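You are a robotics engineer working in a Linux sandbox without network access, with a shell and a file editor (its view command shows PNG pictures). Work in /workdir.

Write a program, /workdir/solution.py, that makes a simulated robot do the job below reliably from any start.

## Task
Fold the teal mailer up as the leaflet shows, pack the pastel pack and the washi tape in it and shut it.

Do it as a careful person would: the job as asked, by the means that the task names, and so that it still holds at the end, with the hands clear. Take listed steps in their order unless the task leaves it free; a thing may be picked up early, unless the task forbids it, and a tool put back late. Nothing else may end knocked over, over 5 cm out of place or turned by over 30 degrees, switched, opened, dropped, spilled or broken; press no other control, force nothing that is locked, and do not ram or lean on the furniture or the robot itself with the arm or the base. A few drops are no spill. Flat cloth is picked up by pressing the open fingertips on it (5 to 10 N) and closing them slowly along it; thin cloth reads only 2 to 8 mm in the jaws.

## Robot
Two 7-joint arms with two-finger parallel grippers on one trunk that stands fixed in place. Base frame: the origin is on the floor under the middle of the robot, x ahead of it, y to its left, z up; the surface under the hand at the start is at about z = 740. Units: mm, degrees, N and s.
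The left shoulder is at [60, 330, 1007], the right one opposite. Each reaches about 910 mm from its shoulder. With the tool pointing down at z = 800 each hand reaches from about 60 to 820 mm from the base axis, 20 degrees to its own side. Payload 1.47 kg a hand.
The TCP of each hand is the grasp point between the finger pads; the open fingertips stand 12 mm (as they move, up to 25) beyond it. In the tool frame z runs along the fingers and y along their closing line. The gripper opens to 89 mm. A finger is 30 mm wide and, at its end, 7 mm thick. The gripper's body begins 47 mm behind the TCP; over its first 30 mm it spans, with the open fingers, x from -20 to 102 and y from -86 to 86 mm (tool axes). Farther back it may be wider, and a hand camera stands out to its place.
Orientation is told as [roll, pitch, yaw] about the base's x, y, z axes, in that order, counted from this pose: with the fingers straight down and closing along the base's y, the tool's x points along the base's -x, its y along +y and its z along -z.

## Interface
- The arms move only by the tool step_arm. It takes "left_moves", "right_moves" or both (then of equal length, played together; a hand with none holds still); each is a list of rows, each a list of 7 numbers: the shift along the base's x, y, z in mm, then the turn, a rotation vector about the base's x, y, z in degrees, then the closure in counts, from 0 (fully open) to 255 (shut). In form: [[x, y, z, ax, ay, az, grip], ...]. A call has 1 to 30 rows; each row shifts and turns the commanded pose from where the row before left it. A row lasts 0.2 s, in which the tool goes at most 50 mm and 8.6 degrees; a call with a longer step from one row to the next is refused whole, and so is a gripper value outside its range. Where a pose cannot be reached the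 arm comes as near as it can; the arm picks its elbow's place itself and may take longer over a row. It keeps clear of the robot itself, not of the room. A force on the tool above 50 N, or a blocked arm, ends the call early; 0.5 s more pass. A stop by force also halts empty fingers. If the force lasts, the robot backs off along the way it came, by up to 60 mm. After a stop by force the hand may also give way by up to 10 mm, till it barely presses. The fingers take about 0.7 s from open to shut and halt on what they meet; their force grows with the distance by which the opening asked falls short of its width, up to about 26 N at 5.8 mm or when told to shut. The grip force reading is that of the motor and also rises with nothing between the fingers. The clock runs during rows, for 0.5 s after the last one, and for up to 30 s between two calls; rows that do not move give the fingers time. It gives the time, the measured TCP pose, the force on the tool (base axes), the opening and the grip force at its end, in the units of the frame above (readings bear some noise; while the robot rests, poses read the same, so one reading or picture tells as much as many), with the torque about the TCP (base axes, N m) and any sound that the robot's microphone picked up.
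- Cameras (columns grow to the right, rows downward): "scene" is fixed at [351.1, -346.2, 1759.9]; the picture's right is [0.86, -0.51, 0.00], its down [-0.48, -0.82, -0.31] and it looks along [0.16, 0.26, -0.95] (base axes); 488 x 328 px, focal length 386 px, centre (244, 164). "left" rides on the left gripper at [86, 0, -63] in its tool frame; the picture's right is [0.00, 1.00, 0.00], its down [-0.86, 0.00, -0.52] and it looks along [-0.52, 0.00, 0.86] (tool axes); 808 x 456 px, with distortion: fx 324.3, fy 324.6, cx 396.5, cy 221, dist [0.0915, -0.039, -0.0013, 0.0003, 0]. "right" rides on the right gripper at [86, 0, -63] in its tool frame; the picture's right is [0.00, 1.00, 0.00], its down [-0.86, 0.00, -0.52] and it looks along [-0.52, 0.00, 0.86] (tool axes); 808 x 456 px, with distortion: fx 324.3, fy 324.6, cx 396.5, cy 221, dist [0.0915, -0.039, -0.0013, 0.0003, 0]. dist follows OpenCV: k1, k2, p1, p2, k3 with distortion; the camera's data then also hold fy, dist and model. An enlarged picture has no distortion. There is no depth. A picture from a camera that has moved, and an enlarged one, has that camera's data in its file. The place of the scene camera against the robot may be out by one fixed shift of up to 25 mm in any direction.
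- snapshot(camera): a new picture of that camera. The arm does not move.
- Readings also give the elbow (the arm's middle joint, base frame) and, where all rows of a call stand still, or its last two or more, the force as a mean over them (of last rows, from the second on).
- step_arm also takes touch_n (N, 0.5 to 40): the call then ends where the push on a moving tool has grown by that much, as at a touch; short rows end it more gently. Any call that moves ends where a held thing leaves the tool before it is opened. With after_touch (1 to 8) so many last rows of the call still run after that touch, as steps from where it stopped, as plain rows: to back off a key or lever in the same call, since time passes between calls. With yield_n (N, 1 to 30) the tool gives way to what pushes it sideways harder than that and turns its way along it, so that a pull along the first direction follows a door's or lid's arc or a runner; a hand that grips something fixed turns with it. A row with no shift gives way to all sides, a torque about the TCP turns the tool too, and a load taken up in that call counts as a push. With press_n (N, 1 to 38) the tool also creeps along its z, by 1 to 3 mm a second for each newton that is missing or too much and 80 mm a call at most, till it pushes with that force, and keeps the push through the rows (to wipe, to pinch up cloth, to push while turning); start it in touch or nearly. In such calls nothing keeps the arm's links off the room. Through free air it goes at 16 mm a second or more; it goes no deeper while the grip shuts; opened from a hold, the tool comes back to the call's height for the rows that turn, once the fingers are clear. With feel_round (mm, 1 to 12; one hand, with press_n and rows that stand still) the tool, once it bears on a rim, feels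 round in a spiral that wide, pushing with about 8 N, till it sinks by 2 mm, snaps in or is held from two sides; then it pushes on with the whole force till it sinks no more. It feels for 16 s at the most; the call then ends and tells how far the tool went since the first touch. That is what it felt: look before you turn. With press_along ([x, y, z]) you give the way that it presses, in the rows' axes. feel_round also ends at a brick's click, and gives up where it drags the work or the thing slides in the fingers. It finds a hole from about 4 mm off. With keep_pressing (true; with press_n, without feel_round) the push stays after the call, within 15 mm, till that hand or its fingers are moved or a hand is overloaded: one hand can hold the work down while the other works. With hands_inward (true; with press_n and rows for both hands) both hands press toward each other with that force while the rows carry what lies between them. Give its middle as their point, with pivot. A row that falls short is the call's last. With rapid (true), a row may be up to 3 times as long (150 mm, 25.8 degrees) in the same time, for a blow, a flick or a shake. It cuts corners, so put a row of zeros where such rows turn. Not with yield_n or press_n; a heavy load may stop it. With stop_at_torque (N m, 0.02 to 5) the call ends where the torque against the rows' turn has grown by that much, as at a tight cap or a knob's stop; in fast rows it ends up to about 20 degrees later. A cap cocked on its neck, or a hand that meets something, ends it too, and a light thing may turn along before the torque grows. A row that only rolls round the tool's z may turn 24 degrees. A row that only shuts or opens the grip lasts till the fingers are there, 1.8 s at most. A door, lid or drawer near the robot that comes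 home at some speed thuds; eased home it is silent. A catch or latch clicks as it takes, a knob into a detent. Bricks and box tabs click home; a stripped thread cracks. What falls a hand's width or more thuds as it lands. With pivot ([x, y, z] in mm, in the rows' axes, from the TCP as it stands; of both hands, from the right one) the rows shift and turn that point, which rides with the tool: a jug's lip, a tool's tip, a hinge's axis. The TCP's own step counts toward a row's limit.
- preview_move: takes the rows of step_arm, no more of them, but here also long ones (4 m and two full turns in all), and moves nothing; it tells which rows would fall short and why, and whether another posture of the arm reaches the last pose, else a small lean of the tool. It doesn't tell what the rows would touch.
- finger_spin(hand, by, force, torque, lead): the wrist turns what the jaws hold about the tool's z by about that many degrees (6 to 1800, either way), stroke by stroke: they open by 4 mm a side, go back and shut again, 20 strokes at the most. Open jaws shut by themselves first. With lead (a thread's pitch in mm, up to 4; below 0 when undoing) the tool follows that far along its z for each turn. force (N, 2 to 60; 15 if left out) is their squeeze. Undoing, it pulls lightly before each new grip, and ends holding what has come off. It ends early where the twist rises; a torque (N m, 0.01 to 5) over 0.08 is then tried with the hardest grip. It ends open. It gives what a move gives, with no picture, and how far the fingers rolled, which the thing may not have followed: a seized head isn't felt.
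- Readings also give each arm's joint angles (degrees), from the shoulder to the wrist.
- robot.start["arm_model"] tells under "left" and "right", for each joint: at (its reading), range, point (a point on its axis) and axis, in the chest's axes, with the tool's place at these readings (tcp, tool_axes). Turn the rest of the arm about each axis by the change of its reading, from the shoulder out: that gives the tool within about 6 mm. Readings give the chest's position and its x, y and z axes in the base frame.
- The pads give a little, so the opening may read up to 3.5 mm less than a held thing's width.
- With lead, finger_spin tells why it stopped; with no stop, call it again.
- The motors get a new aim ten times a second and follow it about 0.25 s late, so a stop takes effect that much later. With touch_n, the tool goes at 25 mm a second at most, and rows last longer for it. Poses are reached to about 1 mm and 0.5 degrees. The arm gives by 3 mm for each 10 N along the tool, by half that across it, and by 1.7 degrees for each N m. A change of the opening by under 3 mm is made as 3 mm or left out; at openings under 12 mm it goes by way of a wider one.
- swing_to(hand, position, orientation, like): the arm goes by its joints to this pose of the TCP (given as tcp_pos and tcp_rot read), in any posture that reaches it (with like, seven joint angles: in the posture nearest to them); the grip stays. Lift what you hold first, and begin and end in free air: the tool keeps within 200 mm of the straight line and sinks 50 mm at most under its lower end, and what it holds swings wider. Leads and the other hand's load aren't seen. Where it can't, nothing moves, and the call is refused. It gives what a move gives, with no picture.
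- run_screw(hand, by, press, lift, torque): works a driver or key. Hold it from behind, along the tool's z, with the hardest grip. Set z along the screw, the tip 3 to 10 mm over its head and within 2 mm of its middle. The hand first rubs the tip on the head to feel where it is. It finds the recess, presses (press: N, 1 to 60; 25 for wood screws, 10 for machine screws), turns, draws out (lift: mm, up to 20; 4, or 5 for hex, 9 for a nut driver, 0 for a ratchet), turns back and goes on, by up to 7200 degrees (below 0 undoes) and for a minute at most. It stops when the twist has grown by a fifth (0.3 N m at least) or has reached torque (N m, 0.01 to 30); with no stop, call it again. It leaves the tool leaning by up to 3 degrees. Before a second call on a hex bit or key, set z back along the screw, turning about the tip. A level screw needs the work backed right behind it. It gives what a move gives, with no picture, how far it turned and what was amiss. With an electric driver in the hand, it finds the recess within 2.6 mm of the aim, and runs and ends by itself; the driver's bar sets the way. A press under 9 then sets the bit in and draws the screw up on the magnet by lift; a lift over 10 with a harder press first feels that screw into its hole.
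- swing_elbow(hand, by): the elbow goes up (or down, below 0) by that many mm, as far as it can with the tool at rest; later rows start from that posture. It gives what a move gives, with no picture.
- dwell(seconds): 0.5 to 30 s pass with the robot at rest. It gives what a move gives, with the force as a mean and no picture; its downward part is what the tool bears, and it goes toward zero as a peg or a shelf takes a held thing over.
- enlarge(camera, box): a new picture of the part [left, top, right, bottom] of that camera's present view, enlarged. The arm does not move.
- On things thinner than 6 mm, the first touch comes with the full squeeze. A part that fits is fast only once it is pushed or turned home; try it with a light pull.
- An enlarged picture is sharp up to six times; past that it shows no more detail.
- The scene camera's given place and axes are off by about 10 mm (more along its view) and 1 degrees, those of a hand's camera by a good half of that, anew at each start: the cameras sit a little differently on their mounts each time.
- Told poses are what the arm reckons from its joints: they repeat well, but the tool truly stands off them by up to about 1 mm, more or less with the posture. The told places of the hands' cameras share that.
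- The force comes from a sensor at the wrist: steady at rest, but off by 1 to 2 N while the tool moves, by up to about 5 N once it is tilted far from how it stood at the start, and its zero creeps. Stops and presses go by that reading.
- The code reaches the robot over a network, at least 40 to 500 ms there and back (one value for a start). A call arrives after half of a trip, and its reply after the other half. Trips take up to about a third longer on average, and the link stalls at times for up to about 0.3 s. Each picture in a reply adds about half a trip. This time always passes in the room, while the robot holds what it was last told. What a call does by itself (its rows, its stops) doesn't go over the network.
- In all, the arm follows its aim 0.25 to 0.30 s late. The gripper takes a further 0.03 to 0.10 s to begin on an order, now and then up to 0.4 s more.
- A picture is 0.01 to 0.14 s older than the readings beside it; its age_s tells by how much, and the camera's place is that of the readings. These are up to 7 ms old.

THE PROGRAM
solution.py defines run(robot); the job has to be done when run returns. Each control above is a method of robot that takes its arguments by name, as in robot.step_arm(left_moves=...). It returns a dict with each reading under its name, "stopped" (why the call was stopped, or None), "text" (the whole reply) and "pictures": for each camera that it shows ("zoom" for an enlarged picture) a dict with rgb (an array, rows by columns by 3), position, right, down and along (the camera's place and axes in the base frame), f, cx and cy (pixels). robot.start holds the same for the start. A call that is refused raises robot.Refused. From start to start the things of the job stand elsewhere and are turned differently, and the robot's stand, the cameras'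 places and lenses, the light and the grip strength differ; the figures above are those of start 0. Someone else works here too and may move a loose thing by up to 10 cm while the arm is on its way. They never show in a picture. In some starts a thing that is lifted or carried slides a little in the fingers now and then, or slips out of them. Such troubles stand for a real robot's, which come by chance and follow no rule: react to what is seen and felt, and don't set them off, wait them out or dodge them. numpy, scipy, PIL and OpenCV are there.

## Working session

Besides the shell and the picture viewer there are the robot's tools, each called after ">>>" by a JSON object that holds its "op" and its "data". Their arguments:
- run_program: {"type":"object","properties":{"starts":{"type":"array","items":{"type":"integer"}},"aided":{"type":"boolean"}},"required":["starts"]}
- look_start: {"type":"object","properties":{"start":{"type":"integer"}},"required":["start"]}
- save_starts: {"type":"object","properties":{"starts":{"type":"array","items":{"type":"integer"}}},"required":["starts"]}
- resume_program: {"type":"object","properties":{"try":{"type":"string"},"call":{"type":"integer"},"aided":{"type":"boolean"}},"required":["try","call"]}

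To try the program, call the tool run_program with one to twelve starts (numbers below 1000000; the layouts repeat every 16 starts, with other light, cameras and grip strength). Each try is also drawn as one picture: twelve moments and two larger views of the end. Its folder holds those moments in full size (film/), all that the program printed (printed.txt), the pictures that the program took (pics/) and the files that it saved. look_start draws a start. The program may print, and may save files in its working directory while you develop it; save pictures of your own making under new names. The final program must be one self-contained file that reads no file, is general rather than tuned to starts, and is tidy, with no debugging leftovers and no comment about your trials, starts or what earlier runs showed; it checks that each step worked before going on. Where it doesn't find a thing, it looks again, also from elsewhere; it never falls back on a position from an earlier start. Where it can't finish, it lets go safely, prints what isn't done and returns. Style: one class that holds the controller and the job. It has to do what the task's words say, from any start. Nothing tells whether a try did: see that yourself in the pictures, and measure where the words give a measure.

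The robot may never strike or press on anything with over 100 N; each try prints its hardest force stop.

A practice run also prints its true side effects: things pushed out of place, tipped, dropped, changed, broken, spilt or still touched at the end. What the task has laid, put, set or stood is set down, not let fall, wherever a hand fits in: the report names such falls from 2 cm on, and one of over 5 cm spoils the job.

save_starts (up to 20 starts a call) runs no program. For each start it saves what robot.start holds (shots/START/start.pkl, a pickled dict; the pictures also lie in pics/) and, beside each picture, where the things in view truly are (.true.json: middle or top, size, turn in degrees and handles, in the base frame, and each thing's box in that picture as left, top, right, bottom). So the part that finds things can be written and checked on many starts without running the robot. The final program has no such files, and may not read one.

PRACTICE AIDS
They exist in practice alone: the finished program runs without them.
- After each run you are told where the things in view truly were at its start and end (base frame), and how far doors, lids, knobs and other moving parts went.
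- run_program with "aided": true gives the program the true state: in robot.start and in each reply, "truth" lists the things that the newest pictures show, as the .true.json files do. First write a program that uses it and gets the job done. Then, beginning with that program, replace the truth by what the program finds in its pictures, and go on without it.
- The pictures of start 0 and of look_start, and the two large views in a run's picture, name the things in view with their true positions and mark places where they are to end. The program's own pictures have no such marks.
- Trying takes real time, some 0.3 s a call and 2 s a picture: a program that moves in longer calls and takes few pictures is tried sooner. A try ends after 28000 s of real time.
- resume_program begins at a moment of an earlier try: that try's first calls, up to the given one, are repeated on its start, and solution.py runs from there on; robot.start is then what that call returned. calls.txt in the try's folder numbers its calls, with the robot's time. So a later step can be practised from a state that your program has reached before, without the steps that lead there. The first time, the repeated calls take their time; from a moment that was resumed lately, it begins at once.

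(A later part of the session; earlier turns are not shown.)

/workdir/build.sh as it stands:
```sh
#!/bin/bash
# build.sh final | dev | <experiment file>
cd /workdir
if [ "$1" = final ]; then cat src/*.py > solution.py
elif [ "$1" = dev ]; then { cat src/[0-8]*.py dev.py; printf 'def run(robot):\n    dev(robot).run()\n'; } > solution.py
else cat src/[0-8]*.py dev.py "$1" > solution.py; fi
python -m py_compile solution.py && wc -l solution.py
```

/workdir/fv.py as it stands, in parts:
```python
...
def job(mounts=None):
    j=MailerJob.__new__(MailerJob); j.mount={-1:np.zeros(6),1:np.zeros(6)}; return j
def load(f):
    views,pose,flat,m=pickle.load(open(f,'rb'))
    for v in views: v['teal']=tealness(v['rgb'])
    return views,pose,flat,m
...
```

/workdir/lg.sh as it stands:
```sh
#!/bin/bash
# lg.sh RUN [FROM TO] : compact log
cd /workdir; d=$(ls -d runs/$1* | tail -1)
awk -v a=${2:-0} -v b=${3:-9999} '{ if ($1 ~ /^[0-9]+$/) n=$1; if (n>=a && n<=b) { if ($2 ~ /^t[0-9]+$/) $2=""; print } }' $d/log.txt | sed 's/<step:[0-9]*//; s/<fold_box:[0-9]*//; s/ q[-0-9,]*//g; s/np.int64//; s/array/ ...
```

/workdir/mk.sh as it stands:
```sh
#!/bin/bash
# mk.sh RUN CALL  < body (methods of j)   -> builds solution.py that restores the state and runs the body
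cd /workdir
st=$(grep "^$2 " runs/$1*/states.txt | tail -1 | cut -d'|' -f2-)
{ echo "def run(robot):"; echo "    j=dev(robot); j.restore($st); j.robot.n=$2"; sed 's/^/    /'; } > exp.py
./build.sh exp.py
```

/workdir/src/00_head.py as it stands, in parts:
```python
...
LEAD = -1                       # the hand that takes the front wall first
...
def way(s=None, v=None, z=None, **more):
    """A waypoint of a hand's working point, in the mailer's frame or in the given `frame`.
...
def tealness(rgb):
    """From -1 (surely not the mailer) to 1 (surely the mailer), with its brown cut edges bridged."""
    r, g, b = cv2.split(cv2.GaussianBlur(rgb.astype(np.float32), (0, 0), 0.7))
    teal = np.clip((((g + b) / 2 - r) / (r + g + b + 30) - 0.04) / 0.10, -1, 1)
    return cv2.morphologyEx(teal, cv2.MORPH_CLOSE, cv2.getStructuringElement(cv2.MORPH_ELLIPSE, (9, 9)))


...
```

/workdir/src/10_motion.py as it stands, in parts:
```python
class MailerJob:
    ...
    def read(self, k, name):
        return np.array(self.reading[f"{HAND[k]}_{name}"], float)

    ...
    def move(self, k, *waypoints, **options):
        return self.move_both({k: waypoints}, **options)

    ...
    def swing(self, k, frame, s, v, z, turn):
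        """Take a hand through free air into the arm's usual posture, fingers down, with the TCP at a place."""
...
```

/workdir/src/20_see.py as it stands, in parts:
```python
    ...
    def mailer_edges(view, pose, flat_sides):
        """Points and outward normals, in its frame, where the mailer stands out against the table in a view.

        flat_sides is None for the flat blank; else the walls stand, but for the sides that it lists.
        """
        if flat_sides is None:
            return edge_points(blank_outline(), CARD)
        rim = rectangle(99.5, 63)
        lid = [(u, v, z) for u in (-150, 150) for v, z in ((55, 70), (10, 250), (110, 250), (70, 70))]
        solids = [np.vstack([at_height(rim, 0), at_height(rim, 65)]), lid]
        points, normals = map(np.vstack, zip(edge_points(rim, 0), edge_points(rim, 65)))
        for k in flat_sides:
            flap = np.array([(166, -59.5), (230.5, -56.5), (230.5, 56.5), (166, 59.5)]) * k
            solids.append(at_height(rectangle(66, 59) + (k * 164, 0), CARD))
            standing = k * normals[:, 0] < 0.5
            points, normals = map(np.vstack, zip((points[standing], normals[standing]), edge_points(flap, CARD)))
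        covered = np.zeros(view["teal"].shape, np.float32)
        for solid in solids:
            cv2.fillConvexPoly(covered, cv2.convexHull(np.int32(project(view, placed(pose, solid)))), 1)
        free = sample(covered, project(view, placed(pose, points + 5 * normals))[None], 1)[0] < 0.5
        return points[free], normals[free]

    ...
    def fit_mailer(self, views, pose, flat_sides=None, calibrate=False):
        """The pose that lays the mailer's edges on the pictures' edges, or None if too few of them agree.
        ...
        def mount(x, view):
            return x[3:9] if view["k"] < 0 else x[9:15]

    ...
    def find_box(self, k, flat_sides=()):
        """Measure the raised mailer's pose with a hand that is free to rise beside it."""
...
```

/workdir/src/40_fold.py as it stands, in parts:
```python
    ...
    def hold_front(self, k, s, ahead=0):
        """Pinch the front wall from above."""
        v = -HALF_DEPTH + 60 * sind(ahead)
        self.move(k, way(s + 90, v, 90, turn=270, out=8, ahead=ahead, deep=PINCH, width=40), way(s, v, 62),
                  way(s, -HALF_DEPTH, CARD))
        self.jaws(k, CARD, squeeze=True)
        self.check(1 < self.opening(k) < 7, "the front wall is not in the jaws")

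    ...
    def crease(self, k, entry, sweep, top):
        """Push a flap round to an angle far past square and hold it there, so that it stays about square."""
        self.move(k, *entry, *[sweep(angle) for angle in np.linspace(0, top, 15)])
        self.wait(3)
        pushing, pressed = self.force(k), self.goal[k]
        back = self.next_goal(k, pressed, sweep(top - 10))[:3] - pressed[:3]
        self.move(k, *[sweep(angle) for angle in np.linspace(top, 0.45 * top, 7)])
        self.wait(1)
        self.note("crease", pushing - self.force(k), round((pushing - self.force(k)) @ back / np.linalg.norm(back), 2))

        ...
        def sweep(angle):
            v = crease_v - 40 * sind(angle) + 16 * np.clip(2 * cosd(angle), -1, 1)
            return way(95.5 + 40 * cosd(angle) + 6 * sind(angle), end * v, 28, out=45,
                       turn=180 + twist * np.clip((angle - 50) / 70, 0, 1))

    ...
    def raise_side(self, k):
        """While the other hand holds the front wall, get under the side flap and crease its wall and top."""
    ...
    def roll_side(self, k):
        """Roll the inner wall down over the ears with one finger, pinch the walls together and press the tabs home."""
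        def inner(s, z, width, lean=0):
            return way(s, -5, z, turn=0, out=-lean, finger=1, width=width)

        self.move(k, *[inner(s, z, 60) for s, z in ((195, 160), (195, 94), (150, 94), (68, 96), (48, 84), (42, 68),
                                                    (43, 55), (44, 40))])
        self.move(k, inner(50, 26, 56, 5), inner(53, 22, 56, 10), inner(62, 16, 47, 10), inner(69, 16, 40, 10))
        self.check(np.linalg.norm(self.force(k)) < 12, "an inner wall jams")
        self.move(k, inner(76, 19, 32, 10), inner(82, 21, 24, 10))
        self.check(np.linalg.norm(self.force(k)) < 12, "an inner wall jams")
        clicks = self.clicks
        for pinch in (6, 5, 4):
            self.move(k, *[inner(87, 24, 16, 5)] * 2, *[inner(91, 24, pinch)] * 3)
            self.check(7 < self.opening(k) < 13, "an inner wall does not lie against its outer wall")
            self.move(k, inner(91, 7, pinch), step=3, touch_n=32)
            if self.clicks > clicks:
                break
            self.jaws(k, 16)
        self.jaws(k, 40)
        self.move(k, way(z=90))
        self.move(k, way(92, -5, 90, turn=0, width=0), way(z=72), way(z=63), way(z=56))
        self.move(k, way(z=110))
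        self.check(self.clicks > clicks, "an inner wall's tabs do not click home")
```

```bash
cd /workdir && cat fv.py | head -30; cat > fv3.py <<'E'
from fv import *
import glob,pickle,sys
np.set_printoptions(precision=1,suppress=True,linewidth=200)
E=[]
for d in sorted(glob.glob('runs/059*')+glob.glob('runs/060*')):
    e=[]
    for f in sorted(glob.glob(d+'/fit*.pkl')):
        views,pose,flat,m=pickle.load(open(f,'rb'))
        if flat is None or m is None: continue
        j=job(); 
        for v in views: v['teal']=tealness(v['rgb']); j.mount[v['k']]=v['mount']
        p=j.fit_mailer(views,pose,flat)
        e.append(np.full(3,9) if p is None else p-(*m['centre'][:2],m['yaw']))
    print(d,*[x for x in e]); E+=e
print(np.mean(E,0),np.std(E,0))
E
sed -i 's/rim = rectangle(99.5, 63)/rim = rectangle(99.5, HALF_DEPTH)/' src/20_see.py; ./build.sh dev; python fv3.py; grep -n "" runs/060_start76/states.txt | cut -c1-40
```

```text
import sys,pickle,numpy as np,cv2
exec(''.join(open(f'src/{n}').read() for n in sorted(__import__('os').listdir('src')) if n[0]!='9'))
class R: start=None
def job(mounts=None):
    j=MailerJob.__new__(MailerJob); j.mount={-1:np.zeros(6),1:np.zeros(6)}; return j
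def load(f):
    views,pose,flat,m=pickle.load(open(f,'rb'))
    for v in views: v['teal']=tealness(v['rgb'])
    return views,pose,flat,m
if __name__=='__main__':
    ims=[]
    for f in sys.argv[1:]:
        views,pose,flat,m=load(f); v=views[0]; j=job(); j.mount[v['k']]=v['mount']
        T=np.array([*m['centre'][:2],m['yaw']]); p=j.fit_mailer(views,pose,flat); print(f,T,p,j.quality)
        im=cv2.resize(v['rgb'],None,fx=1.5,fy=1.5,interpolation=cv2.INTER_CUBIC).copy()
        for P,c in((T,(255,255,0)),(p,(255,0,0))):
            if P is None: continue
            pts,n=j.mailer_edges(v,P,flat)
            for q in project(v,placed(P,pts)): cv2.circle(im,tuple(np.int32((q+.5)*1.5-.5+.5)),1,c,-1)
        ims.append(im)
    cv2.imwrite('tmp.png',np.vstack(ims)[...,::-1])
1129 solution.py
runs/059_start37 [0.3 0.7 0. ] [-0.3  0.4 -0.3] [-0.2  0.7 -0.4] [-0.   0.8 -0.2] [-0.9  0.3 -0.3]
runs/059_start40 [-0.1  0.8 -0.1] [ 0.2  0.4 -0.5] [ 0.   0.5 -0.7] [ 0.4  0.2 -0.7] [-0.7  0.  -0.5]
runs/059_start51 [ 0.6 -1.7  0.2] [-0.4 -3.8  0.2] [-0.1 -2.8  0.2] [-0.1 -3.   0.2] [ 1.6  4.1 -0.1]
runs/059_start58 [ 0.1 -1.1  0.3] [ 0.1 -2.3 -0.3] [ 0.1 -2.3 -0.4] [ 0.  -2.3 -0.4] [-1.4  1.2 -0.5]
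runs/059_start59 [-0.6 -0.   0.4] [-0.4 -1.1  0.7] [-0.9 -1.1  0.6] [-1.  -1.4  0.6] [ 0.7 -0.7  0.5]
runs/059_start60 [-0.2  1.7 -0.2] [-0.4  1.5  0.5] [-1.2  1.9  0.5] [0.1 1.4 0.6] [0.2 1.2 0.6] [-0.3  0.7  0.6]
runs/059_start62 [-0.1  0.1  0.1] [-0.7 -1.7 -0.2] [-0.2 -1.8 -0.1] [-0.2 -1.6 -0.2] [ 0.4  1.  -0.2]
runs/059_start63 [ 0.7  1.5 -0.4] [0.2 0.3 0. ] [ 0.1  0.2 -0. ] [ 0.2  0.2 -0.1] [-1.3 -0.  -0. ]
runs/060_start51 [ 2.9 -0.1  0.1] [ 2.3  0.4 -0.2] [ 2.8 -0.1 -0.2] [ 2.9  0.2 -0.2] [ 0.1  0.8 -0.2] [ 2.8  0.1 -0.1] [ 2.5 -0.2  0.3]
runs/060_start67 [1.6 0.8 0.2] [1.  0.8 0. ] [ 1.  -0.1  0.1] [ 0.5  0.3 -0. ] [ 0.1  0.8 -0.1] [0.5 0.5 0. ] [ 1.2  0.1 -0.1]
runs/060_start70 [ 0.5 -0.2  0.4] [ 0.1 -0.6  0.3] [-0.1 -0.3  0.2] [-0.2 -0.2  0.2] [-1.3  0.4 -0.1] [-0.3 -0.3  0.2] [ 0.8 -0.1  0.4]
runs/060_start76 [ 0.9 -0.4  0.2] [ 1.2 -0.7 -0.2] [ 0.4  0.2 -0.1] [ 0.6 -0.1 -0.2] [ 0.3  0.1 -0.3] [ 0.5  0.1 -0.2] [ 0.8 -0.1 -0.2]
[ 0.3 -0.1  0. ] [1.  1.2 0.3]
1:40 fold_box () | {'box': [397.10007516
2:55 fold_ear (1, 1) | {'box': [480.0, -
3:60 fold_ear (1, -1) | {'box': [480.0, 
4:71 fold_ear (-1, -1) | {'box': [480.0,
5:76 fold_ear (-1, 1) | {'box': [480.0, 
6:81 raise_side (-1,) | {'box': [480.0, 
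7:97 roll_side (-1,) | {'box': [480.0, -
8:116 raise_side (1,) | {'box': [485.304
9:123 roll_side (1,) | {'box': [485.3046
10:136 pack_things () | {'box': [485.304
11:140 put_in ('pastel pack', -13, 3) | 
12:153 push_pack (-1, np.float64(-13.266
13:161 put_in ('washi tape', np.float64(
14:175 fold_lid_flaps () | {'box': [487.
15:207 shut_lid () | {'box': [488.093597
```

```bash
cd /workdir && python - <<'E'
def sub(f,a,b):
    s=open(f).read(); assert s.count(a)==1,(f,a,s.count(a)); open(f,'w').write(s.replace(a,b))
sub('src/40_fold.py','way(92, -5, 90, turn=0, width=0)','way(88, -5, 90, turn=0, width=0)')
sub('src/40_fold.py','''        self.move(k, *[sweep(angle) for angle in np.linspace(top, 0.45 * top, 7)])
''','''        self.move(k, *[{name: sweep(angle)[name] for name in "svz"} for angle in np.linspace(top, 0.45 * top, 7)])
''')
E
./mk.sh 060_start76 97 <<'E'
j.roll_side(LEAD)
j.move(-LEAD, way(z=100), way(220, 0, 150))
j.find_box(LEAD, [-LEAD])
j.swing(LEAD, j.box, 200, -60, 260, 270)
j.hold_front(LEAD, 55)
j.raise_side(-LEAD)
j.roll_side(-LEAD)
E
```

```text
1136 solution.py
```

>>> {"op": "resume_program", "data": {"try": "060_start76", "call": 97, "aided": true}}

```text
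start 76: the program ran to its end; ended at 279 s after 36 calls; force stops 0; side effects: swap box front is still touched; picture: runs/061_start76/film.png
truly, at the start (base frame, mm): teal mailer middle [499.0, -70.0, 741.0], turned -113.0 degrees; pastel pack middle [458.0, 291.0, 749.0], turned 122.0 degrees; teal mailer inside top [502.0, -72.0, 743.0], turned -113.0 degrees; washi tape middle [463.0, -376.0, 749.0], turned -82.0 degrees; teal mailer left front ear middle [461.0, 78.0, 741.0], turned to -0.0 degrees (shut 90.0, open 0.0); teal mailer left inner wall middle [575.0, 114.0, 741.0], turned to 0.0 degrees (shut 90.0, open 0.0); teal mailer left wall top middle [562.0, 82.0, 741.0], turned to 0.0 degrees (shut 90.0, open 0.0); teal mailer left outer wall middle [549.0, 50.0, 741.0], turned to 0.0 degrees (shut 90.0, open 0.0); teal mailer front wall middle [413.0, -34.0, 741.0], turned to 0.0 degrees (shut 90.0, open 0.0); teal mailer left back ear middle [630.0, 8.0, 741.0], turned to 0.0 degrees (shut 90.0, open 0.0); teal mailer back wall middle [585.0, -106.0, 741.0], turned to -0.0 degrees (shut 90.0, open 0.0); teal mailer right front ear middle [367.0, -148.0, 741.0], turned to -0.0 degrees (shut 90.0, open 0.0); teal mailer left lid wing middle [712.0, -40.0, 741.0], turned to 0.0 degrees (shut 90.0, open 0.0); teal mailer right outer wall middle [448.0, -190.0, 741.0], turned to 0.0 degrees (shut 90.0, open 0.0)
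truly, at the end (base frame, mm): teal mailer middle [483.0, -46.0, 742.0], turned -90.0 degrees; pastel pack middle [458.0, 291.0, 749.0], turned 122.0 degrees; teal mailer inside top [487.0, -46.0, 744.0], turned -90.0 degrees; washi tape middle [463.0, -376.0, 749.0], turned -82.0 degrees; teal mailer left front ear middle [450.0, 50.0, 773.0], turned to 89.5 degrees (shut 90.0, open 0.0); teal mailer right wall top middle [484.0, -141.0, 805.0], turned to 93.0 degrees (shut 90.0, open 0.0); teal mailer left wall top middle [484.0, 50.0, 805.0], turned to 86.8 degrees (shut 90.0, open 0.0); teal mailer front wall middle [422.0, -45.0, 774.0], turned to 89.8 degrees (shut 90.0, open 0.0); teal mailer left inner wall middle [484.0, 46.0, 774.0], turned to 92.6 degrees (shut 90.0, open 0.0); teal mailer right lid wing middle [548.0, -156.0, 866.0], turned to -0.4 degrees (shut 90.0, open 0.0); teal mailer left outer wall middle [484.0, 53.0, 774.0], turned to 89.6 degrees (shut 90.0, open 0.0); teal mailer right inner wall middle [483.0, -137.0, 774.0], turned to 86.3 degrees (shut 90.0, open 0.0); teal mailer right outer wall middle [483.0, -144.0, 774.0], turned to 89.6 degrees (shut 90.0, open 0.0); teal mailer right front ear middle [449.0, -141.0, 773.0], turned to 89.5 degrees (shut 90.0, open 0.0); teal mailer right back ear middle [518.0, -141.0, 773.0], turned to 89.5 degrees (shut 90.0, open 0.0); teal mailer lid middle [548.0, -45.0, 865.0], turned to -0.8 degrees (shut 90.0, open 0.0)
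truly, parts that move: teal mailer left front ear turns from 90 (shut) to 0 (open) degrees: -0 at the start, -0 to 155.7 on the way, 89.5 at the end; teal mailer left inner wall turns from 90 (shut) to 0 (open) degrees: 0 at the start, 0 to 110.3 on the way, 92.6 at the end; teal mailer left wall top turns from 90 (shut) to 0 (open) degrees: 0 at the start, 0 to 92.3 on the way, 86.8 at the end; teal mailer left outer wall turns from 90 (shut) to 0 (open) degrees: 0 at the start, -2.4 to 90.5 on the way, 89.6 at the end; teal mailer front wall turns from 90 (shut) to 0 (open) degrees: 0 at the start, -30 to 120.4 on the way, 89.8 at the end; teal mailer left back ear turns from 90 (shut) to 0 (open) degrees: 0 at the start, 0 to 147.4 on the way, 89.5 at the end; teal mailer back wall turns from 90 (shut) to 0 (open) degrees: -0 at the start, -0 to 127.4 on the way, 89.1 at the end; teal mailer right front ear turns from 90 (shut) to 0 (open) degrees: -0 at the start, -0 to 154.8 on the way, 89.5 at the end
```

```bash
cd /workdir && ./lg.sh 061 | grep roll_side
```

```text
98 roll_side:833 L 96,-5,96 F1.3,0.5,0.0 w59.9 R 97,4,53 F0.5,-0.2,6.9 w30.0 | d1,1,-1 bw=87 fw=84 lbe=90 lfe=90 liw=3 low=90 lwt=19 l=-2 rbe=85 rfe=89 pack@-334,-22,9/-1
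99 roll_side:833 L 44,-5,42 F0.1,0.0,2.2 w60.3 R 97,4,53 F0.5,0.1,6.2 w30.0 | d1,-0,-1 liw=28 lwt=89
100 roll_side:835 L 69,-5,17 F-1.6,-0.0,0.8 w40.3 R 97,4,53 F0.4,-0.0,6.1 w30.3 | d1,1,-1 liw=64 lwt=92
101 roll_side:837 L 81,-5,22 F-1.9,-0.3,0.2 w26.6 R 97,4,53 F0.5,-0.2,6.6 w30.0 | d-1,1,-1 liw=84 lwt=83
102 roll_side:841 L 92,-5,24 F1.5,-1.0,-1.4 w9.6 R 97,4,53 F0.7,-0.2,6.4 w30.0 | d-1,1,-1 liw=110 lwt=70
103 roll_side:843 L 91,-4,17 F7.9,-4.8,18.6 w9.6 | d0,2,-1 liw=102 lwt=78
104 jaws:312<roll_side:846 L 87,-3,16 F-0.0,0.1,0.0 w15.5 R 97,4,53 F-0.1,0.1,6.2 w30.0 | d0,2,-1
105 roll_side:841 L 92,-5,25 F2.3,-1.5,0.4 w9.6 R 97,4,52 F0.7,-0.1,6.2 w30.0 | d0,2,-1
106 roll_side:843 L 90,-3,15 F4.4,-2.2,14.0 w9.6 | d2,3,-1 fw=86 liw=100 lwt=81 #heard: click, click
107 jaws:312<roll_side:847 L 73,-3,16 F0.3,-0.2,0.0 w39.6 | d2,3,-1
108 roll_side:848 L 74,-6,91 F0.2,-0.4,-0.3 w39.6 R 97,3,52 F0.9,-0.4,6.0 w30.3 | d2,3,-1 bw=89
109 roll_side:849 L 86,-6,65 F2.8,-3.9,15.6 w0.0 | d2,3,-1 liw=93 lwt=87
110 roll_side:850 L 88,-5,111 F0.1,-0.2,-0.2 w0.0 | d2,3,-1
124 roll_side:833 R 96,-8,91 F1.7,0.3,0.5 w59.9 | d-1,0,-0 riw=4 rwt=21
125 roll_side:833 R 44,-7,37 F0.0,0.3,2.5 w60.3 | d-1,0,-0 riw=21 rwt=100
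126 roll_side:835 R 69,-8,11 F-1.2,0.0,-0.1 w40.3 | d-0,0,-0 riw=58
127 roll_side:837 R 81,-8,17 F-2.4,0.0,-0.5 w27.4 | d1,-1,-0 riw=85 rwt=82
128 roll_side:841 R 92,-8,19 F-0.2,0.2,-1.6 w9.2 | d-0,0,-0 riw=110 rwt=70
129 roll_side:843 R 91,-5,9 F1.3,-1.4,10.8 w9.6 | d-1,0,-0 riw=100 rwt=80 #heard: click, click
130 jaws:312<roll_side:847 R 74,-5,11 F0.1,0.2,0.1 w39.6 | d-0,0,-0
131 roll_side:848 R 75,-8,86 F0.3,0.1,-0.3 w39.6 | d-0,0,-0
132 roll_side:849 R 87,-7,63 F3.3,-8.8,22.4 w0.0 | d-2,1,-0 riw=86 rwt=94
133 roll_side:850 R 88,-8,106 F0.1,-0.0,-0.2 w0.0 | d-0,-1,-0
```

```bash
cd /workdir && ./build.sh dev
```

```text
1129 solution.py
```

>>> {"op": "run_program", "data": {"starts": [64,65,66,68,71,73], "aided": true}}

```text
start 64: the program ran to its end; ended at 482 s after 224 calls; force stops 0; side effects: none; picture: runs/062_start64/film.png
truly, at the start (base frame, mm): teal mailer middle [539.0, 27.0, 741.0], turned -146.0 degrees; pastel pack middle [450.0, 292.0, 749.0], turned 127.0 degrees; teal mailer inside top [541.0, 24.0, 743.0], turned -146.0 degrees; washi tape middle [521.0, -371.0, 749.0], turned -74.0 degrees; teal mailer right lid wing middle [552.0, -189.0, 741.0], turned to 0.0 degrees (shut 90.0, open 0.0); teal mailer right back ear middle [489.0, -118.0, 741.0], turned to 0.0 degrees (shut 90.0, open 0.0); teal mailer front wall middle [487.0, 103.0, 741.0], turned to 0.0 degrees (shut 90.0, open 0.0); teal mailer right inner wall middle [374.0, -85.0, 741.0], turned to 0.0 degrees (shut 90.0, open 0.0); teal mailer right wall top middle [403.0, -66.0, 741.0], turned to 0.0 degrees (shut 90.0, open 0.0); teal mailer right front ear middle [386.0, 34.0, 741.0], turned to -0.0 degrees (shut 90.0, open 0.0); teal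 mailer right outer wall middle [431.0, -46.0, 741.0], turned to 0.0 degrees (shut 90.0, open 0.0); teal mailer lid middle [643.0, -126.0, 741.0], turned to 0.0 degrees (shut 90.0, open 0.0); teal mailer left front ear middle [588.0, 172.0, 741.0], turned to -0.0 degrees (shut 90.0, open 0.0); teal mailer back wall middle [591.0, -50.0, 741.0], turned to -0.0 degrees (shut 90.0, open 0.0); teal mailer tuck flap middle [692.0, -198.0, 741.0], turned to -0.0 degrees (shut 90.0, open 0.0); teal mailer left outer wall middle [646.0, 100.0, 741.0], turned to 0.0 degrees (shut 90.0, open 0.0)
truly, at the end (base frame, mm): teal mailer middle [477.0, -45.0, 741.0], turned -89.0 degrees; pastel pack middle [479.0, 8.0, 752.0], turned 92.0 degrees; teal mailer inside top [481.0, -45.0, 743.0], turned -89.0 degrees; washi tape middle [465.0, -63.0, 752.0], turned -43.0 degrees; teal mailer left wall top middle [476.0, 50.0, 805.0], turned to 89.0 degrees (shut 90.0, open 0.0); teal mailer left lid wing middle [477.0, 42.0, 779.0], turned to 89.1 degrees (shut 90.0, open 0.0); teal mailer left outer wall middle [476.0, 53.0, 773.0], turned to 89.6 degrees (shut 90.0, open 0.0); teal mailer left inner wall middle [476.0, 46.0, 774.0], turned to 90.3 degrees (shut 90.0, open 0.0); teal mailer right wall top middle [479.0, -141.0, 804.0], turned to 91.0 degrees (shut 90.0, open 0.0); teal mailer front wall middle [415.0, -47.0, 773.0], turned to 89.3 degrees (shut 90.0, open 0.0); teal mailer tuck flap middle [419.0, -46.0, 772.0], turned to 88.1 degrees (shut 90.0, open 0.0); teal mailer lid middle [478.0, -45.0, 802.0], turned to 91.5 degrees (shut 90.0, open 0.0); teal mailer right outer wall middle [479.0, -144.0, 773.0], turned to 89.6 degrees (shut 90.0, open 0.0); teal mailer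 right lid wing middle [480.0, -132.0, 779.0], turned to 90.6 degrees (shut 90.0, open 0.0); teal mailer right inner wall middle [479.0, -137.0, 773.0], turned to 88.4 degrees (shut 90.0, open 0.0); teal mailer back wall middle [538.0, -44.0, 773.0], turned to 90.7 degrees (shut 90.0, open 0.0)
truly, parts that move: teal mailer right lid wing turns from 90 (shut) to 0 (open) degrees: 0 at the start, -0.5 to 158 on the way, 90.6 at the end; teal mailer right back ear turns from 90 (shut) to 0 (open) degrees: 0 at the start, 0 to 150.4 on the way, 89.6 at the end; teal mailer front wall turns from 90 (shut) to 0 (open) degrees: 0 at the start, -29.9 to 120.6 on the way, 89.3 at the end; teal mailer right inner wall turns from 90 (shut) to 0 (open) degrees: 0 at the start, 0 to 109.5 on the way, 88.4 at the end; teal mailer right wall top turns from 90 (shut) to 0 (open) degrees: 0 at the start, 0 to 99.6 on the way, 91 at the end; teal mailer right front ear turns from 90 (shut) to 0 (open) degrees: -0 at the start, -0 to 152.1 on the way, 89.5 at the end; teal mailer right outer wall turns from 90 (shut) to 0 (open) degrees: 0 at the start, -1.6 to 90.4 on the way, 89.6 at the end; teal mailer lid turns from 90 (shut) to 0 (open) degrees: 0 at the start, -3.5 to 91.5 on the way, 91.5 at the end
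The mailer is folded, packed and shut.

start 65: the program ran to its end; ended at 516 s after 236 calls; force stops 0; side effects: none; picture: runs/062_start65/film.png
truly, at the start (base frame, mm): teal mailer middle [590.0, 5.0, 741.0], turned -155.0 degrees; pastel pack middle [549.0, 251.0, 749.0], turned -122.0 degrees; teal mailer inside top [592.0, 1.0, 743.0], turned -155.0 degrees; washi tape middle [471.0, -342.0, 749.0], turned -107.0 degrees; teal mailer right front ear middle [440.0, 35.0, 741.0], turned to -0.0 degrees (shut 90.0, open 0.0); teal mailer front wall middle [550.0, 88.0, 741.0], turned to 0.0 degrees (shut 90.0, open 0.0); teal mailer right inner wall middle [410.0, -80.0, 741.0], turned to 0.0 degrees (shut 90.0, open 0.0); teal mailer right back ear middle [518.0, -131.0, 741.0], turned to 0.0 degrees (shut 90.0, open 0.0); teal mailer right wall top middle [441.0, -66.0, 741.0], turned to 0.0 degrees (shut 90.0, open 0.0); teal mailer right lid wing middle [569.0, -210.0, 741.0], turned to 0.0 degrees (shut 90.0, open 0.0); teal mailer right outer wall middle [472.0, -51.0, 741.0], turned to 0.0 degrees (shut 90.0, open 0.0); teal mailer left front ear middle [661.0, 140.0, 741.0], turned to -0.0 degrees (shut 90.0, open 0.0); teal mailer back wall middle [630.0, -80.0, 741.0], turned to -0.0 degrees (shut 90.0, open 0.0); teal mailer lid middle [669.0, -162.0, 741.0], turned to 0.0 degrees (shut 90.0, open 0.0); teal mailer left outer wall middle [708.0, 60.0, 741.0], turned to 0.0 degrees (shut 90.0, open 0.0); teal mailer left wall top middle [739.0, 75.0, 741.0], turned to 0.0 degrees (shut 90.0, open 0.0)
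truly, at the end (base frame, mm): teal mailer middle [479.0, -42.0, 741.0], turned -90.0 degrees; pastel pack middle [486.0, 11.0, 752.0], turned 88.0 degrees; teal mailer inside top [483.0, -41.0, 743.0], turned -90.0 degrees; washi tape middle [467.0, -60.0, 752.0], turned -76.0 degrees; teal mailer left wall top middle [479.0, 54.0, 804.0], turned to 92.0 degrees (shut 90.0, open 0.0); teal mailer left lid wing middle [479.0, 46.0, 779.0], turned to 89.0 degrees (shut 90.0, open 0.0); teal mailer left outer wall middle [479.0, 57.0, 773.0], turned to 89.6 degrees (shut 90.0, open 0.0); teal mailer left inner wall middle [479.0, 50.0, 773.0], turned to 87.3 degrees (shut 90.0, open 0.0); teal mailer right wall top middle [479.0, -137.0, 804.0], turned to 92.9 degrees (shut 90.0, open 0.0); teal mailer front wall middle [417.0, -42.0, 773.0], turned to 89.3 degrees (shut 90.0, open 0.0); teal mailer tuck flap middle [420.0, -42.0, 772.0], turned to 88.4 degrees (shut 90.0, open 0.0); teal mailer lid middle [479.0, -41.0, 802.0], turned to 91.2 degrees (shut 90.0, open 0.0); teal mailer right outer wall middle [479.0, -140.0, 773.0], turned to 89.6 degrees (shut 90.0, open 0.0); teal mailer right lid wing middle [479.0, -128.0, 779.0], turned to 91.9 degrees (shut 90.0, open 0.0); teal mailer right inner wall middle [479.0, -133.0, 773.0], turned to 86.4 degrees (shut 90.0, open 0.0); teal mailer back wall middle [540.0, -41.0, 773.0], turned to 91.0 degrees (shut 90.0, open 0.0)
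truly, parts that move: teal mailer right front ear turns from 90 (shut) to 0 (open) degrees: -0 at the start, -0 to 157 on the way, 89.5 at the end; teal mailer front wall turns from 90 (shut) to 0 (open) degrees: 0 at the start, -31.7 to 120.6 on the way, 89.3 at the end; teal mailer right inner wall turns from 90 (shut) to 0 (open) degrees: 0 at the start, 0 to 105.5 on the way, 86.4 at the end; teal mailer right back ear turns from 90 (shut) to 0 (open) degrees: 0 at the start, 0 to 153.2 on the way, 89.6 at the end; teal mailer right wall top turns from 90 (shut) to 0 (open) degrees: 0 at the start, 0 to 99.7 on the way, 92.9 at the end; teal mailer right lid wing turns from 90 (shut) to 0 (open) degrees: 0 at the start, -0.2 to 160.1 on the way, 91.9 at the end; teal mailer right outer wall turns from 90 (shut) to 0 (open) degrees: 0 at the start, -1.3 to 90.4 on the way, 89.6 at the end; teal mailer left front ear turns from 90 (shut) to 0 (open) degrees: -0 at the start, -0 to 152 on the way, 89.5 at the end
The mailer is folded, packed and shut.

start 66: the program ran to its end; ended at 558 s after 261 calls; force stops 0; side effects: none; picture: runs/062_start66/film.png
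truly, at the start (base frame, mm): teal mailer middle [463.0, 90.0, 742.0], turned -70.0 degrees; pastel pack middle [485.0, 320.0, 749.0], turned -125.0 degrees; teal mailer inside top [467.0, 91.0, 743.0], turned -70.0 degrees; washi tape middle [495.0, -315.0, 749.0], turned -71.0 degrees; teal mailer left back ear middle [506.0, 237.0, 742.0], turned to 0.0 degrees (shut 90.0, open 0.0); teal mailer left outer wall middle [418.0, 212.0, 742.0], turned to -0.0 degrees (shut 90.0, open 0.0); teal mailer left wall top middle [405.0, 244.0, 742.0], turned to 0.0 degrees (shut 90.0, open 0.0); teal mailer left inner wall middle [393.0, 277.0, 742.0], turned to 0.0 degrees (shut 90.0, open 0.0); teal mailer back wall middle [550.0, 123.0, 742.0], turned to -0.0 degrees (shut 90.0, open 0.0); teal mailer left lid wing middle [598.0, 258.0, 742.0], turned to 0.0 degrees (shut 90.0, open 0.0); teal mailer right front ear middle [420.0, -57.0, 742.0], turned to -0.0 degrees (shut 90.0, open 0.0); teal mailer right inner wall middle [533.0, -97.0, 742.0], turned to 0.0 degrees (shut 90.0, open 0.0); teal mailer left front ear middle [334.0, 173.0, 742.0], turned to -0.0 degrees (shut 90.0, open 0.0); teal mailer lid middle [636.0, 155.0, 742.0], turned to 0.0 degrees (shut 90.0, open 0.0); teal mailer right wall top middle [521.0, -64.0, 742.0], turned to 0.0 degrees (shut 90.0, open 0.0); teal mailer right outer wall middle [508.0, -32.0, 742.0], turned to -0.0 degrees (shut 90.0, open 0.0)
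truly, at the end (base frame, mm): teal mailer middle [478.0, -46.0, 741.0], turned -89.0 degrees; pastel pack middle [475.0, 6.0, 752.0], turned 91.0 degrees; teal mailer inside top [482.0, -46.0, 743.0], turned -89.0 degrees; washi tape middle [467.0, -64.0, 752.0], turned -42.0 degrees; teal mailer left wall top middle [475.0, 49.0, 805.0], turned to 90.0 degrees (shut 90.0, open 0.0); teal mailer left lid wing middle [476.0, 41.0, 779.0], turned to 89.1 degrees (shut 90.0, open 0.0); teal mailer left outer wall middle [475.0, 52.0, 773.0], turned to 89.6 degrees (shut 90.0, open 0.0); teal mailer left inner wall middle [475.0, 45.0, 773.0], turned to 89.4 degrees (shut 90.0, open 0.0); teal mailer right wall top middle [480.0, -141.0, 805.0], turned to 84.4 degrees (shut 90.0, open 0.0); teal mailer front wall middle [416.0, -48.0, 773.0], turned to 89.4 degrees (shut 90.0, open 0.0); teal mailer tuck flap middle [419.0, -48.0, 772.0], turned to 88.1 degrees (shut 90.0, open 0.0); teal mailer lid middle [478.0, -46.0, 802.0], turned to 91.5 degrees (shut 90.0, open 0.0); teal mailer right outer wall middle [480.0, -145.0, 773.0], turned to 89.6 degrees (shut 90.0, open 0.0); teal mailer right lid wing middle [480.0, -133.0, 779.0], turned to 89.4 degrees (shut 90.0, open 0.0); teal mailer right inner wall middle [480.0, -138.0, 774.0], turned to 94.9 degrees (shut 90.0, open 0.0); teal mailer back wall middle [539.0, -45.0, 773.0], turned to 90.7 degrees (shut 90.0, open 0.0)
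truly, parts that move: teal mailer left back ear turns from 90 (shut) to 0 (open) degrees: 0 at the start, 0 to 149 on the way, 89.5 at the end; teal mailer left outer wall turns from 90 (shut) to 0 (open) degrees: -0 at the start, -0.7 to 90.5 on the way, 89.6 at the end; teal mailer left wall top turns from 90 (shut) to 0 (open) degrees: 0 at the start, 0 to 99 on the way, 90 at the end; teal mailer left inner wall turns from 90 (shut) to 0 (open) degrees: 0 at the start, 0 to 107.4 on the way, 89.4 at the end; teal mailer back wall turns from 90 (shut) to 0 (open) degrees: -0 at the start, -0 to 130.7 on the way, 90.7 at the end; teal mailer left lid wing turns from 90 (shut) to 0 (open) degrees: 0 at the start, -0.3 to 152.2 on the way, 89.1 at the end; teal mailer right front ear turns from 90 (shut) to 0 (open) degrees: -0 at the start, -0.1 to 153.5 on the way, 89.5 at the end; teal mailer right inner wall turns from 90 (shut) to 0 (open) degrees: 0 at the start, 0 to 109.3 on the way, 94.9 at the end
The mailer is folded, packed and shut.

start 68: the program ran to its end; ended at 525 s after 234 calls; force stops 0; side effects: none; picture: runs/062_start68/film.png
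truly, at the start (base frame, mm): teal mailer middle [570.0, 53.0, 741.0], turned -106.0 degrees; pastel pack middle [655.0, 358.0, 749.0], turned 105.0 degrees; teal mailer inside top [574.0, 52.0, 743.0], turned -106.0 degrees; washi tape middle [606.0, -286.0, 749.0], turned -56.0 degrees; teal mailer right inner wall middle [514.0, -138.0, 741.0], turned to 0.0 degrees (shut 90.0, open 0.0); teal mailer right wall top middle [524.0, -105.0, 741.0], turned to 0.0 degrees (shut 90.0, open 0.0); teal mailer right front ear middle [448.0, -39.0, 741.0], turned to -0.0 degrees (shut 90.0, open 0.0); teal mailer right outer wall middle [534.0, -72.0, 741.0], turned to 0.0 degrees (shut 90.0, open 0.0); teal mailer right back ear middle [624.0, -90.0, 741.0], turned to 0.0 degrees (shut 90.0, open 0.0); teal mailer left front ear middle [517.0, 196.0, 741.0], turned to -0.0 degrees (shut 90.0, open 0.0); teal mailer front wall middle [481.0, 79.0, 741.0], turned to 0.0 degrees (shut 90.0, open 0.0); teal mailer left outer wall middle [607.0, 178.0, 741.0], turned to 0.0 degrees (shut 90.0, open 0.0); teal mailer left wall top middle [616.0, 211.0, 741.0], turned to 0.0 degrees (shut 90.0, open 0.0); teal mailer left inner wall middle [626.0, 244.0, 741.0], turned to 0.0 degrees (shut 90.0, open 0.0); teal mailer right lid wing middle [717.0, -105.0, 741.0], turned to 0.0 degrees (shut 90.0, open 0.0); teal mailer back wall middle [660.0, 27.0, 741.0], turned to -0.0 degrees (shut 90.0, open 0.0)
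truly, at the end (base frame, mm): teal mailer middle [481.0, -47.0, 741.0], turned -89.0 degrees; pastel pack middle [483.0, 6.0, 752.0], turned 90.0 degrees; teal mailer inside top [485.0, -47.0, 743.0], turned -89.0 degrees; washi tape middle [468.0, -67.0, 752.0], turned -25.0 degrees; teal mailer left wall top middle [480.0, 49.0, 805.0], turned to 90.2 degrees (shut 90.0, open 0.0); teal mailer left lid wing middle [481.0, 41.0, 779.0], turned to 89.0 degrees (shut 90.0, open 0.0); teal mailer left outer wall middle [480.0, 52.0, 773.0], turned to 89.6 degrees (shut 90.0, open 0.0); teal mailer left inner wall middle [480.0, 45.0, 773.0], turned to 89.1 degrees (shut 90.0, open 0.0); teal mailer right wall top middle [483.0, -142.0, 805.0], turned to 87.8 degrees (shut 90.0, open 0.0); teal mailer front wall middle [420.0, -47.0, 773.0], turned to 89.4 degrees (shut 90.0, open 0.0); teal mailer tuck flap middle [423.0, -47.0, 772.0], turned to 88.1 degrees (shut 90.0, open 0.0); teal mailer lid middle [482.0, -47.0, 802.0], turned to 91.5 degrees (shut 90.0, open 0.0); teal mailer right outer wall middle [483.0, -145.0, 773.0], turned to 89.6 degrees (shut 90.0, open 0.0); teal mailer right lid wing middle [483.0, -133.0, 779.0], turned to 91.0 degrees (shut 90.0, open 0.0); teal mailer right inner wall middle [483.0, -138.0, 774.0], turned to 91.6 degrees (shut 90.0, open 0.0); teal mailer back wall middle [543.0, -46.0, 773.0], turned to 90.7 degrees (shut 90.0, open 0.0)
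truly, parts that move: teal mailer right inner wall turns from 90 (shut) to 0 (open) degrees: 0 at the start, 0 to 109.6 on the way, 91.6 at the end; teal mailer right wall top turns from 90 (shut) to 0 (open) degrees: 0 at the start, 0 to 99.6 on the way, 87.8 at the end; teal mailer right front ear turns from 90 (shut) to 0 (open) degrees: -0 at the start, -0 to 150.9 on the way, 89.5 at the end; teal mailer right outer wall turns from 90 (shut) to 0 (open) degrees: 0 at the start, -0.5 to 90.4 on the way, 89.6 at the end; teal mailer right back ear turns from 90 (shut) to 0 (open) degrees: 0 at the start, 0 to 150.7 on the way, 89.6 at the end; teal mailer left front ear turns from 90 (shut) to 0 (open) degrees: -0 at the start, -0 to 157.9 on the way, 89.5 at the end; teal mailer front wall turns from 90 (shut) to 0 (open) degrees: 0 at the start, -32.6 to 120.9 on the way, 89.4 at the end; teal mailer left outer wall turns from 90 (shut) to 0 (open) degrees: 0 at the start, -2.4 to 90.6 on the way, 89.6 at the end
The mailer is folded, packed and shut.

start 71: the program ran to its end; ended at 604 s after 257 calls; force stops 0; side effects: none; picture: runs/062_start71/film.png
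truly, at the start (base frame, mm): teal mailer middle [596.0, 192.0, 741.0], turned -161.0 degrees; pastel pack middle [484.0, 427.0, 749.0], turned -148.0 degrees; teal mailer inside top [597.0, 188.0, 743.0], turned -161.0 degrees; washi tape middle [479.0, -213.0, 749.0], turned -104.0 degrees; teal mailer right lid wing middle [553.0, -20.0, 741.0], turned to 0.0 degrees (shut 90.0, open 0.0); teal mailer right back ear middle [511.0, 65.0, 741.0], turned to 0.0 degrees (shut 90.0, open 0.0); teal mailer right inner wall middle [408.0, 126.0, 741.0], turned to 0.0 degrees (shut 90.0, open 0.0); teal mailer right wall top middle [440.0, 137.0, 741.0], turned to 0.0 degrees (shut 90.0, open 0.0); teal mailer right outer wall middle [473.0, 149.0, 741.0], turned to 0.0 degrees (shut 90.0, open 0.0); teal mailer lid middle [657.0, 18.0, 741.0], turned to 0.0 degrees (shut 90.0, open 0.0); teal mailer tuck flap middle [686.0, -65.0, 741.0], turned to -0.0 degrees (shut 90.0, open 0.0); teal mailer back wall middle [627.0, 104.0, 741.0], turned to -0.0 degrees (shut 90.0, open 0.0); teal mailer right front ear middle [450.0, 238.0, 741.0], turned to -0.0 degrees (shut 90.0, open 0.0); teal mailer front wall middle [565.0, 279.0, 741.0], turned to 0.0 degrees (shut 90.0, open 0.0); teal mailer left lid wing middle [762.0, 53.0, 741.0], turned to 0.0 degrees (shut 90.0, open 0.0); teal mailer left back ear middle [742.0, 146.0, 741.0], turned to 0.0 degrees (shut 90.0, open 0.0)
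truly, at the end (base frame, mm): teal mailer middle [483.0, -48.0, 741.0], turned -90.0 degrees; pastel pack middle [487.0, 5.0, 752.0], turned 89.0 degrees; teal mailer inside top [487.0, -48.0, 743.0], turned -90.0 degrees; washi tape middle [473.0, -66.0, 752.0], turned -75.0 degrees; teal mailer left wall top middle [483.0, 47.0, 804.0], turned to 92.2 degrees (shut 90.0, open 0.0); teal mailer left lid wing middle [484.0, 40.0, 779.0], turned to 89.0 degrees (shut 90.0, open 0.0); teal mailer left outer wall middle [483.0, 51.0, 773.0], turned to 89.6 degrees (shut 90.0, open 0.0); teal mailer left inner wall middle [483.0, 44.0, 773.0], turned to 87.2 degrees (shut 90.0, open 0.0); teal mailer right wall top middle [482.0, -143.0, 805.0], turned to 86.9 degrees (shut 90.0, open 0.0); teal mailer front wall middle [421.0, -47.0, 773.0], turned to 89.4 degrees (shut 90.0, open 0.0); teal mailer tuck flap middle [424.0, -47.0, 772.0], turned to 88.1 degrees (shut 90.0, open 0.0); teal mailer lid middle [483.0, -48.0, 802.0], turned to 91.5 degrees (shut 90.0, open 0.0); teal mailer right outer wall middle [482.0, -146.0, 773.0], turned to 89.6 degrees (shut 90.0, open 0.0); teal mailer right lid wing middle [483.0, -134.0, 779.0], turned to 91.8 degrees (shut 90.0, open 0.0); teal mailer right inner wall middle [482.0, -139.0, 774.0], turned to 92.4 degrees (shut 90.0, open 0.0); teal mailer back wall middle [544.0, -48.0, 773.0], turned to 90.7 degrees (shut 90.0, open 0.0)
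truly, parts that move: teal mailer right lid wing turns from 90 (shut) to 0 (open) degrees: 0 at the start, -0.5 to 159.4 on the way, 91.8 at the end; teal mailer right back ear turns from 90 (shut) to 0 (open) degrees: 0 at the start, 0 to 152.8 on the way, 89.6 at the end; teal mailer right inner wall turns from 90 (shut) to 0 (open) degrees: 0 at the start, 0 to 108.7 on the way, 92.4 at the end; teal mailer right wall top turns from 90 (shut) to 0 (open) degrees: 0 at the start, 0 to 99.6 on the way, 86.9 at the end; teal mailer right outer wall turns from 90 (shut) to 0 (open) degrees: 0 at the start, -0.5 to 90.4 on the way, 89.6 at the end; teal mailer lid turns from 90 (shut) to 0 (open) degrees: 0 at the start, -4.3 to 91.5 on the way, 91.5 at the end; teal mailer tuck flap turns from 90 (shut) to 0 (open) degrees: -0 at the start, -0 to 131.7 on the way, 88.1 at the end; teal mailer back wall turns from 90 (shut) to 0 (open) degrees: -0 at the start, -0 to 130.5 on the way, 90.7 at the end
Trying again: stopped in row 7 (left hand): the held thing left the tool; the commanded pose is now the measured one.
The mailer is folded, packed and shut.

start 73: the program ran to its end; ended at 597 s after 257 calls; force stops 0; side effects: none; picture: runs/062_start73/film.png
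truly, at the start (base frame, mm): teal mailer middle [586.0, -42.0, 741.0], turned 48.0 degrees; pastel pack middle [504.0, 323.0, 749.0], turned -48.0 degrees; teal mailer inside top [583.0, -39.0, 743.0], turned 48.0 degrees; washi tape middle [511.0, -305.0, 749.0], turned -73.0 degrees; teal mailer left inner wall middle [453.0, -191.0, 741.0], turned to 0.0 degrees (shut 90.0, open 0.0); teal mailer left wall top middle [476.0, -165.0, 741.0], turned to 0.0 degrees (shut 90.0, open 0.0); teal mailer left outer wall middle [499.0, -139.0, 741.0], turned to 0.0 degrees (shut 90.0, open 0.0); teal mailer left back ear middle [436.0, -72.0, 741.0], turned to 0.0 degrees (shut 90.0, open 0.0); teal mailer tuck flap middle [382.0, 139.0, 741.0], turned to -0.0 degrees (shut 90.0, open 0.0); teal mailer left front ear middle [573.0, -194.0, 741.0], turned to -0.0 degrees (shut 90.0, open 0.0); teal mailer right lid wing middle [520.0, 164.0, 741.0], turned to 0.0 degrees (shut 90.0, open 0.0); teal mailer lid middle [448.0, 81.0, 741.0], turned to 0.0 degrees (shut 90.0, open 0.0); teal mailer left lid wing middle [374.0, -1.0, 741.0], turned to 0.0 degrees (shut 90.0, open 0.0); teal mailer back wall middle [516.0, 20.0, 741.0], turned to -0.0 degrees (shut 90.0, open 0.0); teal mailer right back ear middle [598.0, 111.0, 741.0], turned to 0.0 degrees (shut 90.0, open 0.0); teal mailer front wall middle [655.0, -103.0, 741.0], turned to 0.0 degrees (shut 90.0, open 0.0)
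truly, at the end (base frame, mm): teal mailer middle [483.0, -47.0, 741.0], turned -90.0 degrees; pastel pack middle [487.0, 3.0, 752.0], turned -91.0 degrees; teal mailer inside top [487.0, -47.0, 743.0], turned -90.0 degrees; washi tape middle [471.0, -67.0, 752.0], turned -46.0 degrees; teal mailer left wall top middle [483.0, 48.0, 805.0], turned to 86.1 degrees (shut 90.0, open 0.0); teal mailer left lid wing middle [484.0, 40.0, 779.0], turned to 89.1 degrees (shut 90.0, open 0.0); teal mailer left outer wall middle [483.0, 51.0, 773.0], turned to 89.6 degrees (shut 90.0, open 0.0); teal mailer left inner wall middle [483.0, 44.0, 774.0], turned to 93.2 degrees (shut 90.0, open 0.0); teal mailer right wall top middle [482.0, -143.0, 805.0], turned to 88.5 degrees (shut 90.0, open 0.0); teal mailer front wall middle [421.0, -47.0, 773.0], turned to 89.4 degrees (shut 90.0, open 0.0); teal mailer tuck flap middle [424.0, -47.0, 772.0], turned to 88.1 degrees (shut 90.0, open 0.0); teal mailer lid middle [483.0, -47.0, 802.0], turned to 91.5 degrees (shut 90.0, open 0.0); teal mailer right outer wall middle [482.0, -146.0, 773.0], turned to 89.6 degrees (shut 90.0, open 0.0); teal mailer right lid wing middle [483.0, -133.0, 779.0], turned to 92.6 degrees (shut 90.0, open 0.0); teal mailer right inner wall middle [482.0, -139.0, 774.0], turned to 90.9 degrees (shut 90.0, open 0.0); teal mailer back wall middle [544.0, -48.0, 773.0], turned to 90.7 degrees (shut 90.0, open 0.0)
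truly, parts that move: teal mailer left inner wall turns from 90 (shut) to 0 (open) degrees: 0 at the start, 0 to 110 on the way, 93.2 at the end; teal mailer left wall top turns from 90 (shut) to 0 (open) degrees: 0 at the start, 0 to 96.7 on the way, 86.1 at the end; teal mailer left outer wall turns from 90 (shut) to 0 (open) degrees: 0 at the start, -1.1 to 90.6 on the way, 89.6 at the end; teal mailer left back ear turns from 90 (shut) to 0 (open) degrees: 0 at the start, 0 to 149.1 on the way, 89.6 at the end; teal mailer tuck flap turns from 90 (shut) to 0 (open) degrees: -0 at the start, -0 to 132.9 on the way, 88.1 at the end; teal mailer left front ear turns from 90 (shut) to 0 (open) degrees: -0 at the start, -0 to 157.4 on the way, 89.5 at the end; teal mailer right lid wing turns from 90 (shut) to 0 (open) degrees: 0 at the start, -0.1 to 160.9 on the way, 92.6 at the end; teal mailer lid turns from 90 (shut) to 0 (open) degrees: 0 at the start, -4.3 to 91.5 on the way, 91.5 at the end
The mailer is folded, packed and shut.
```

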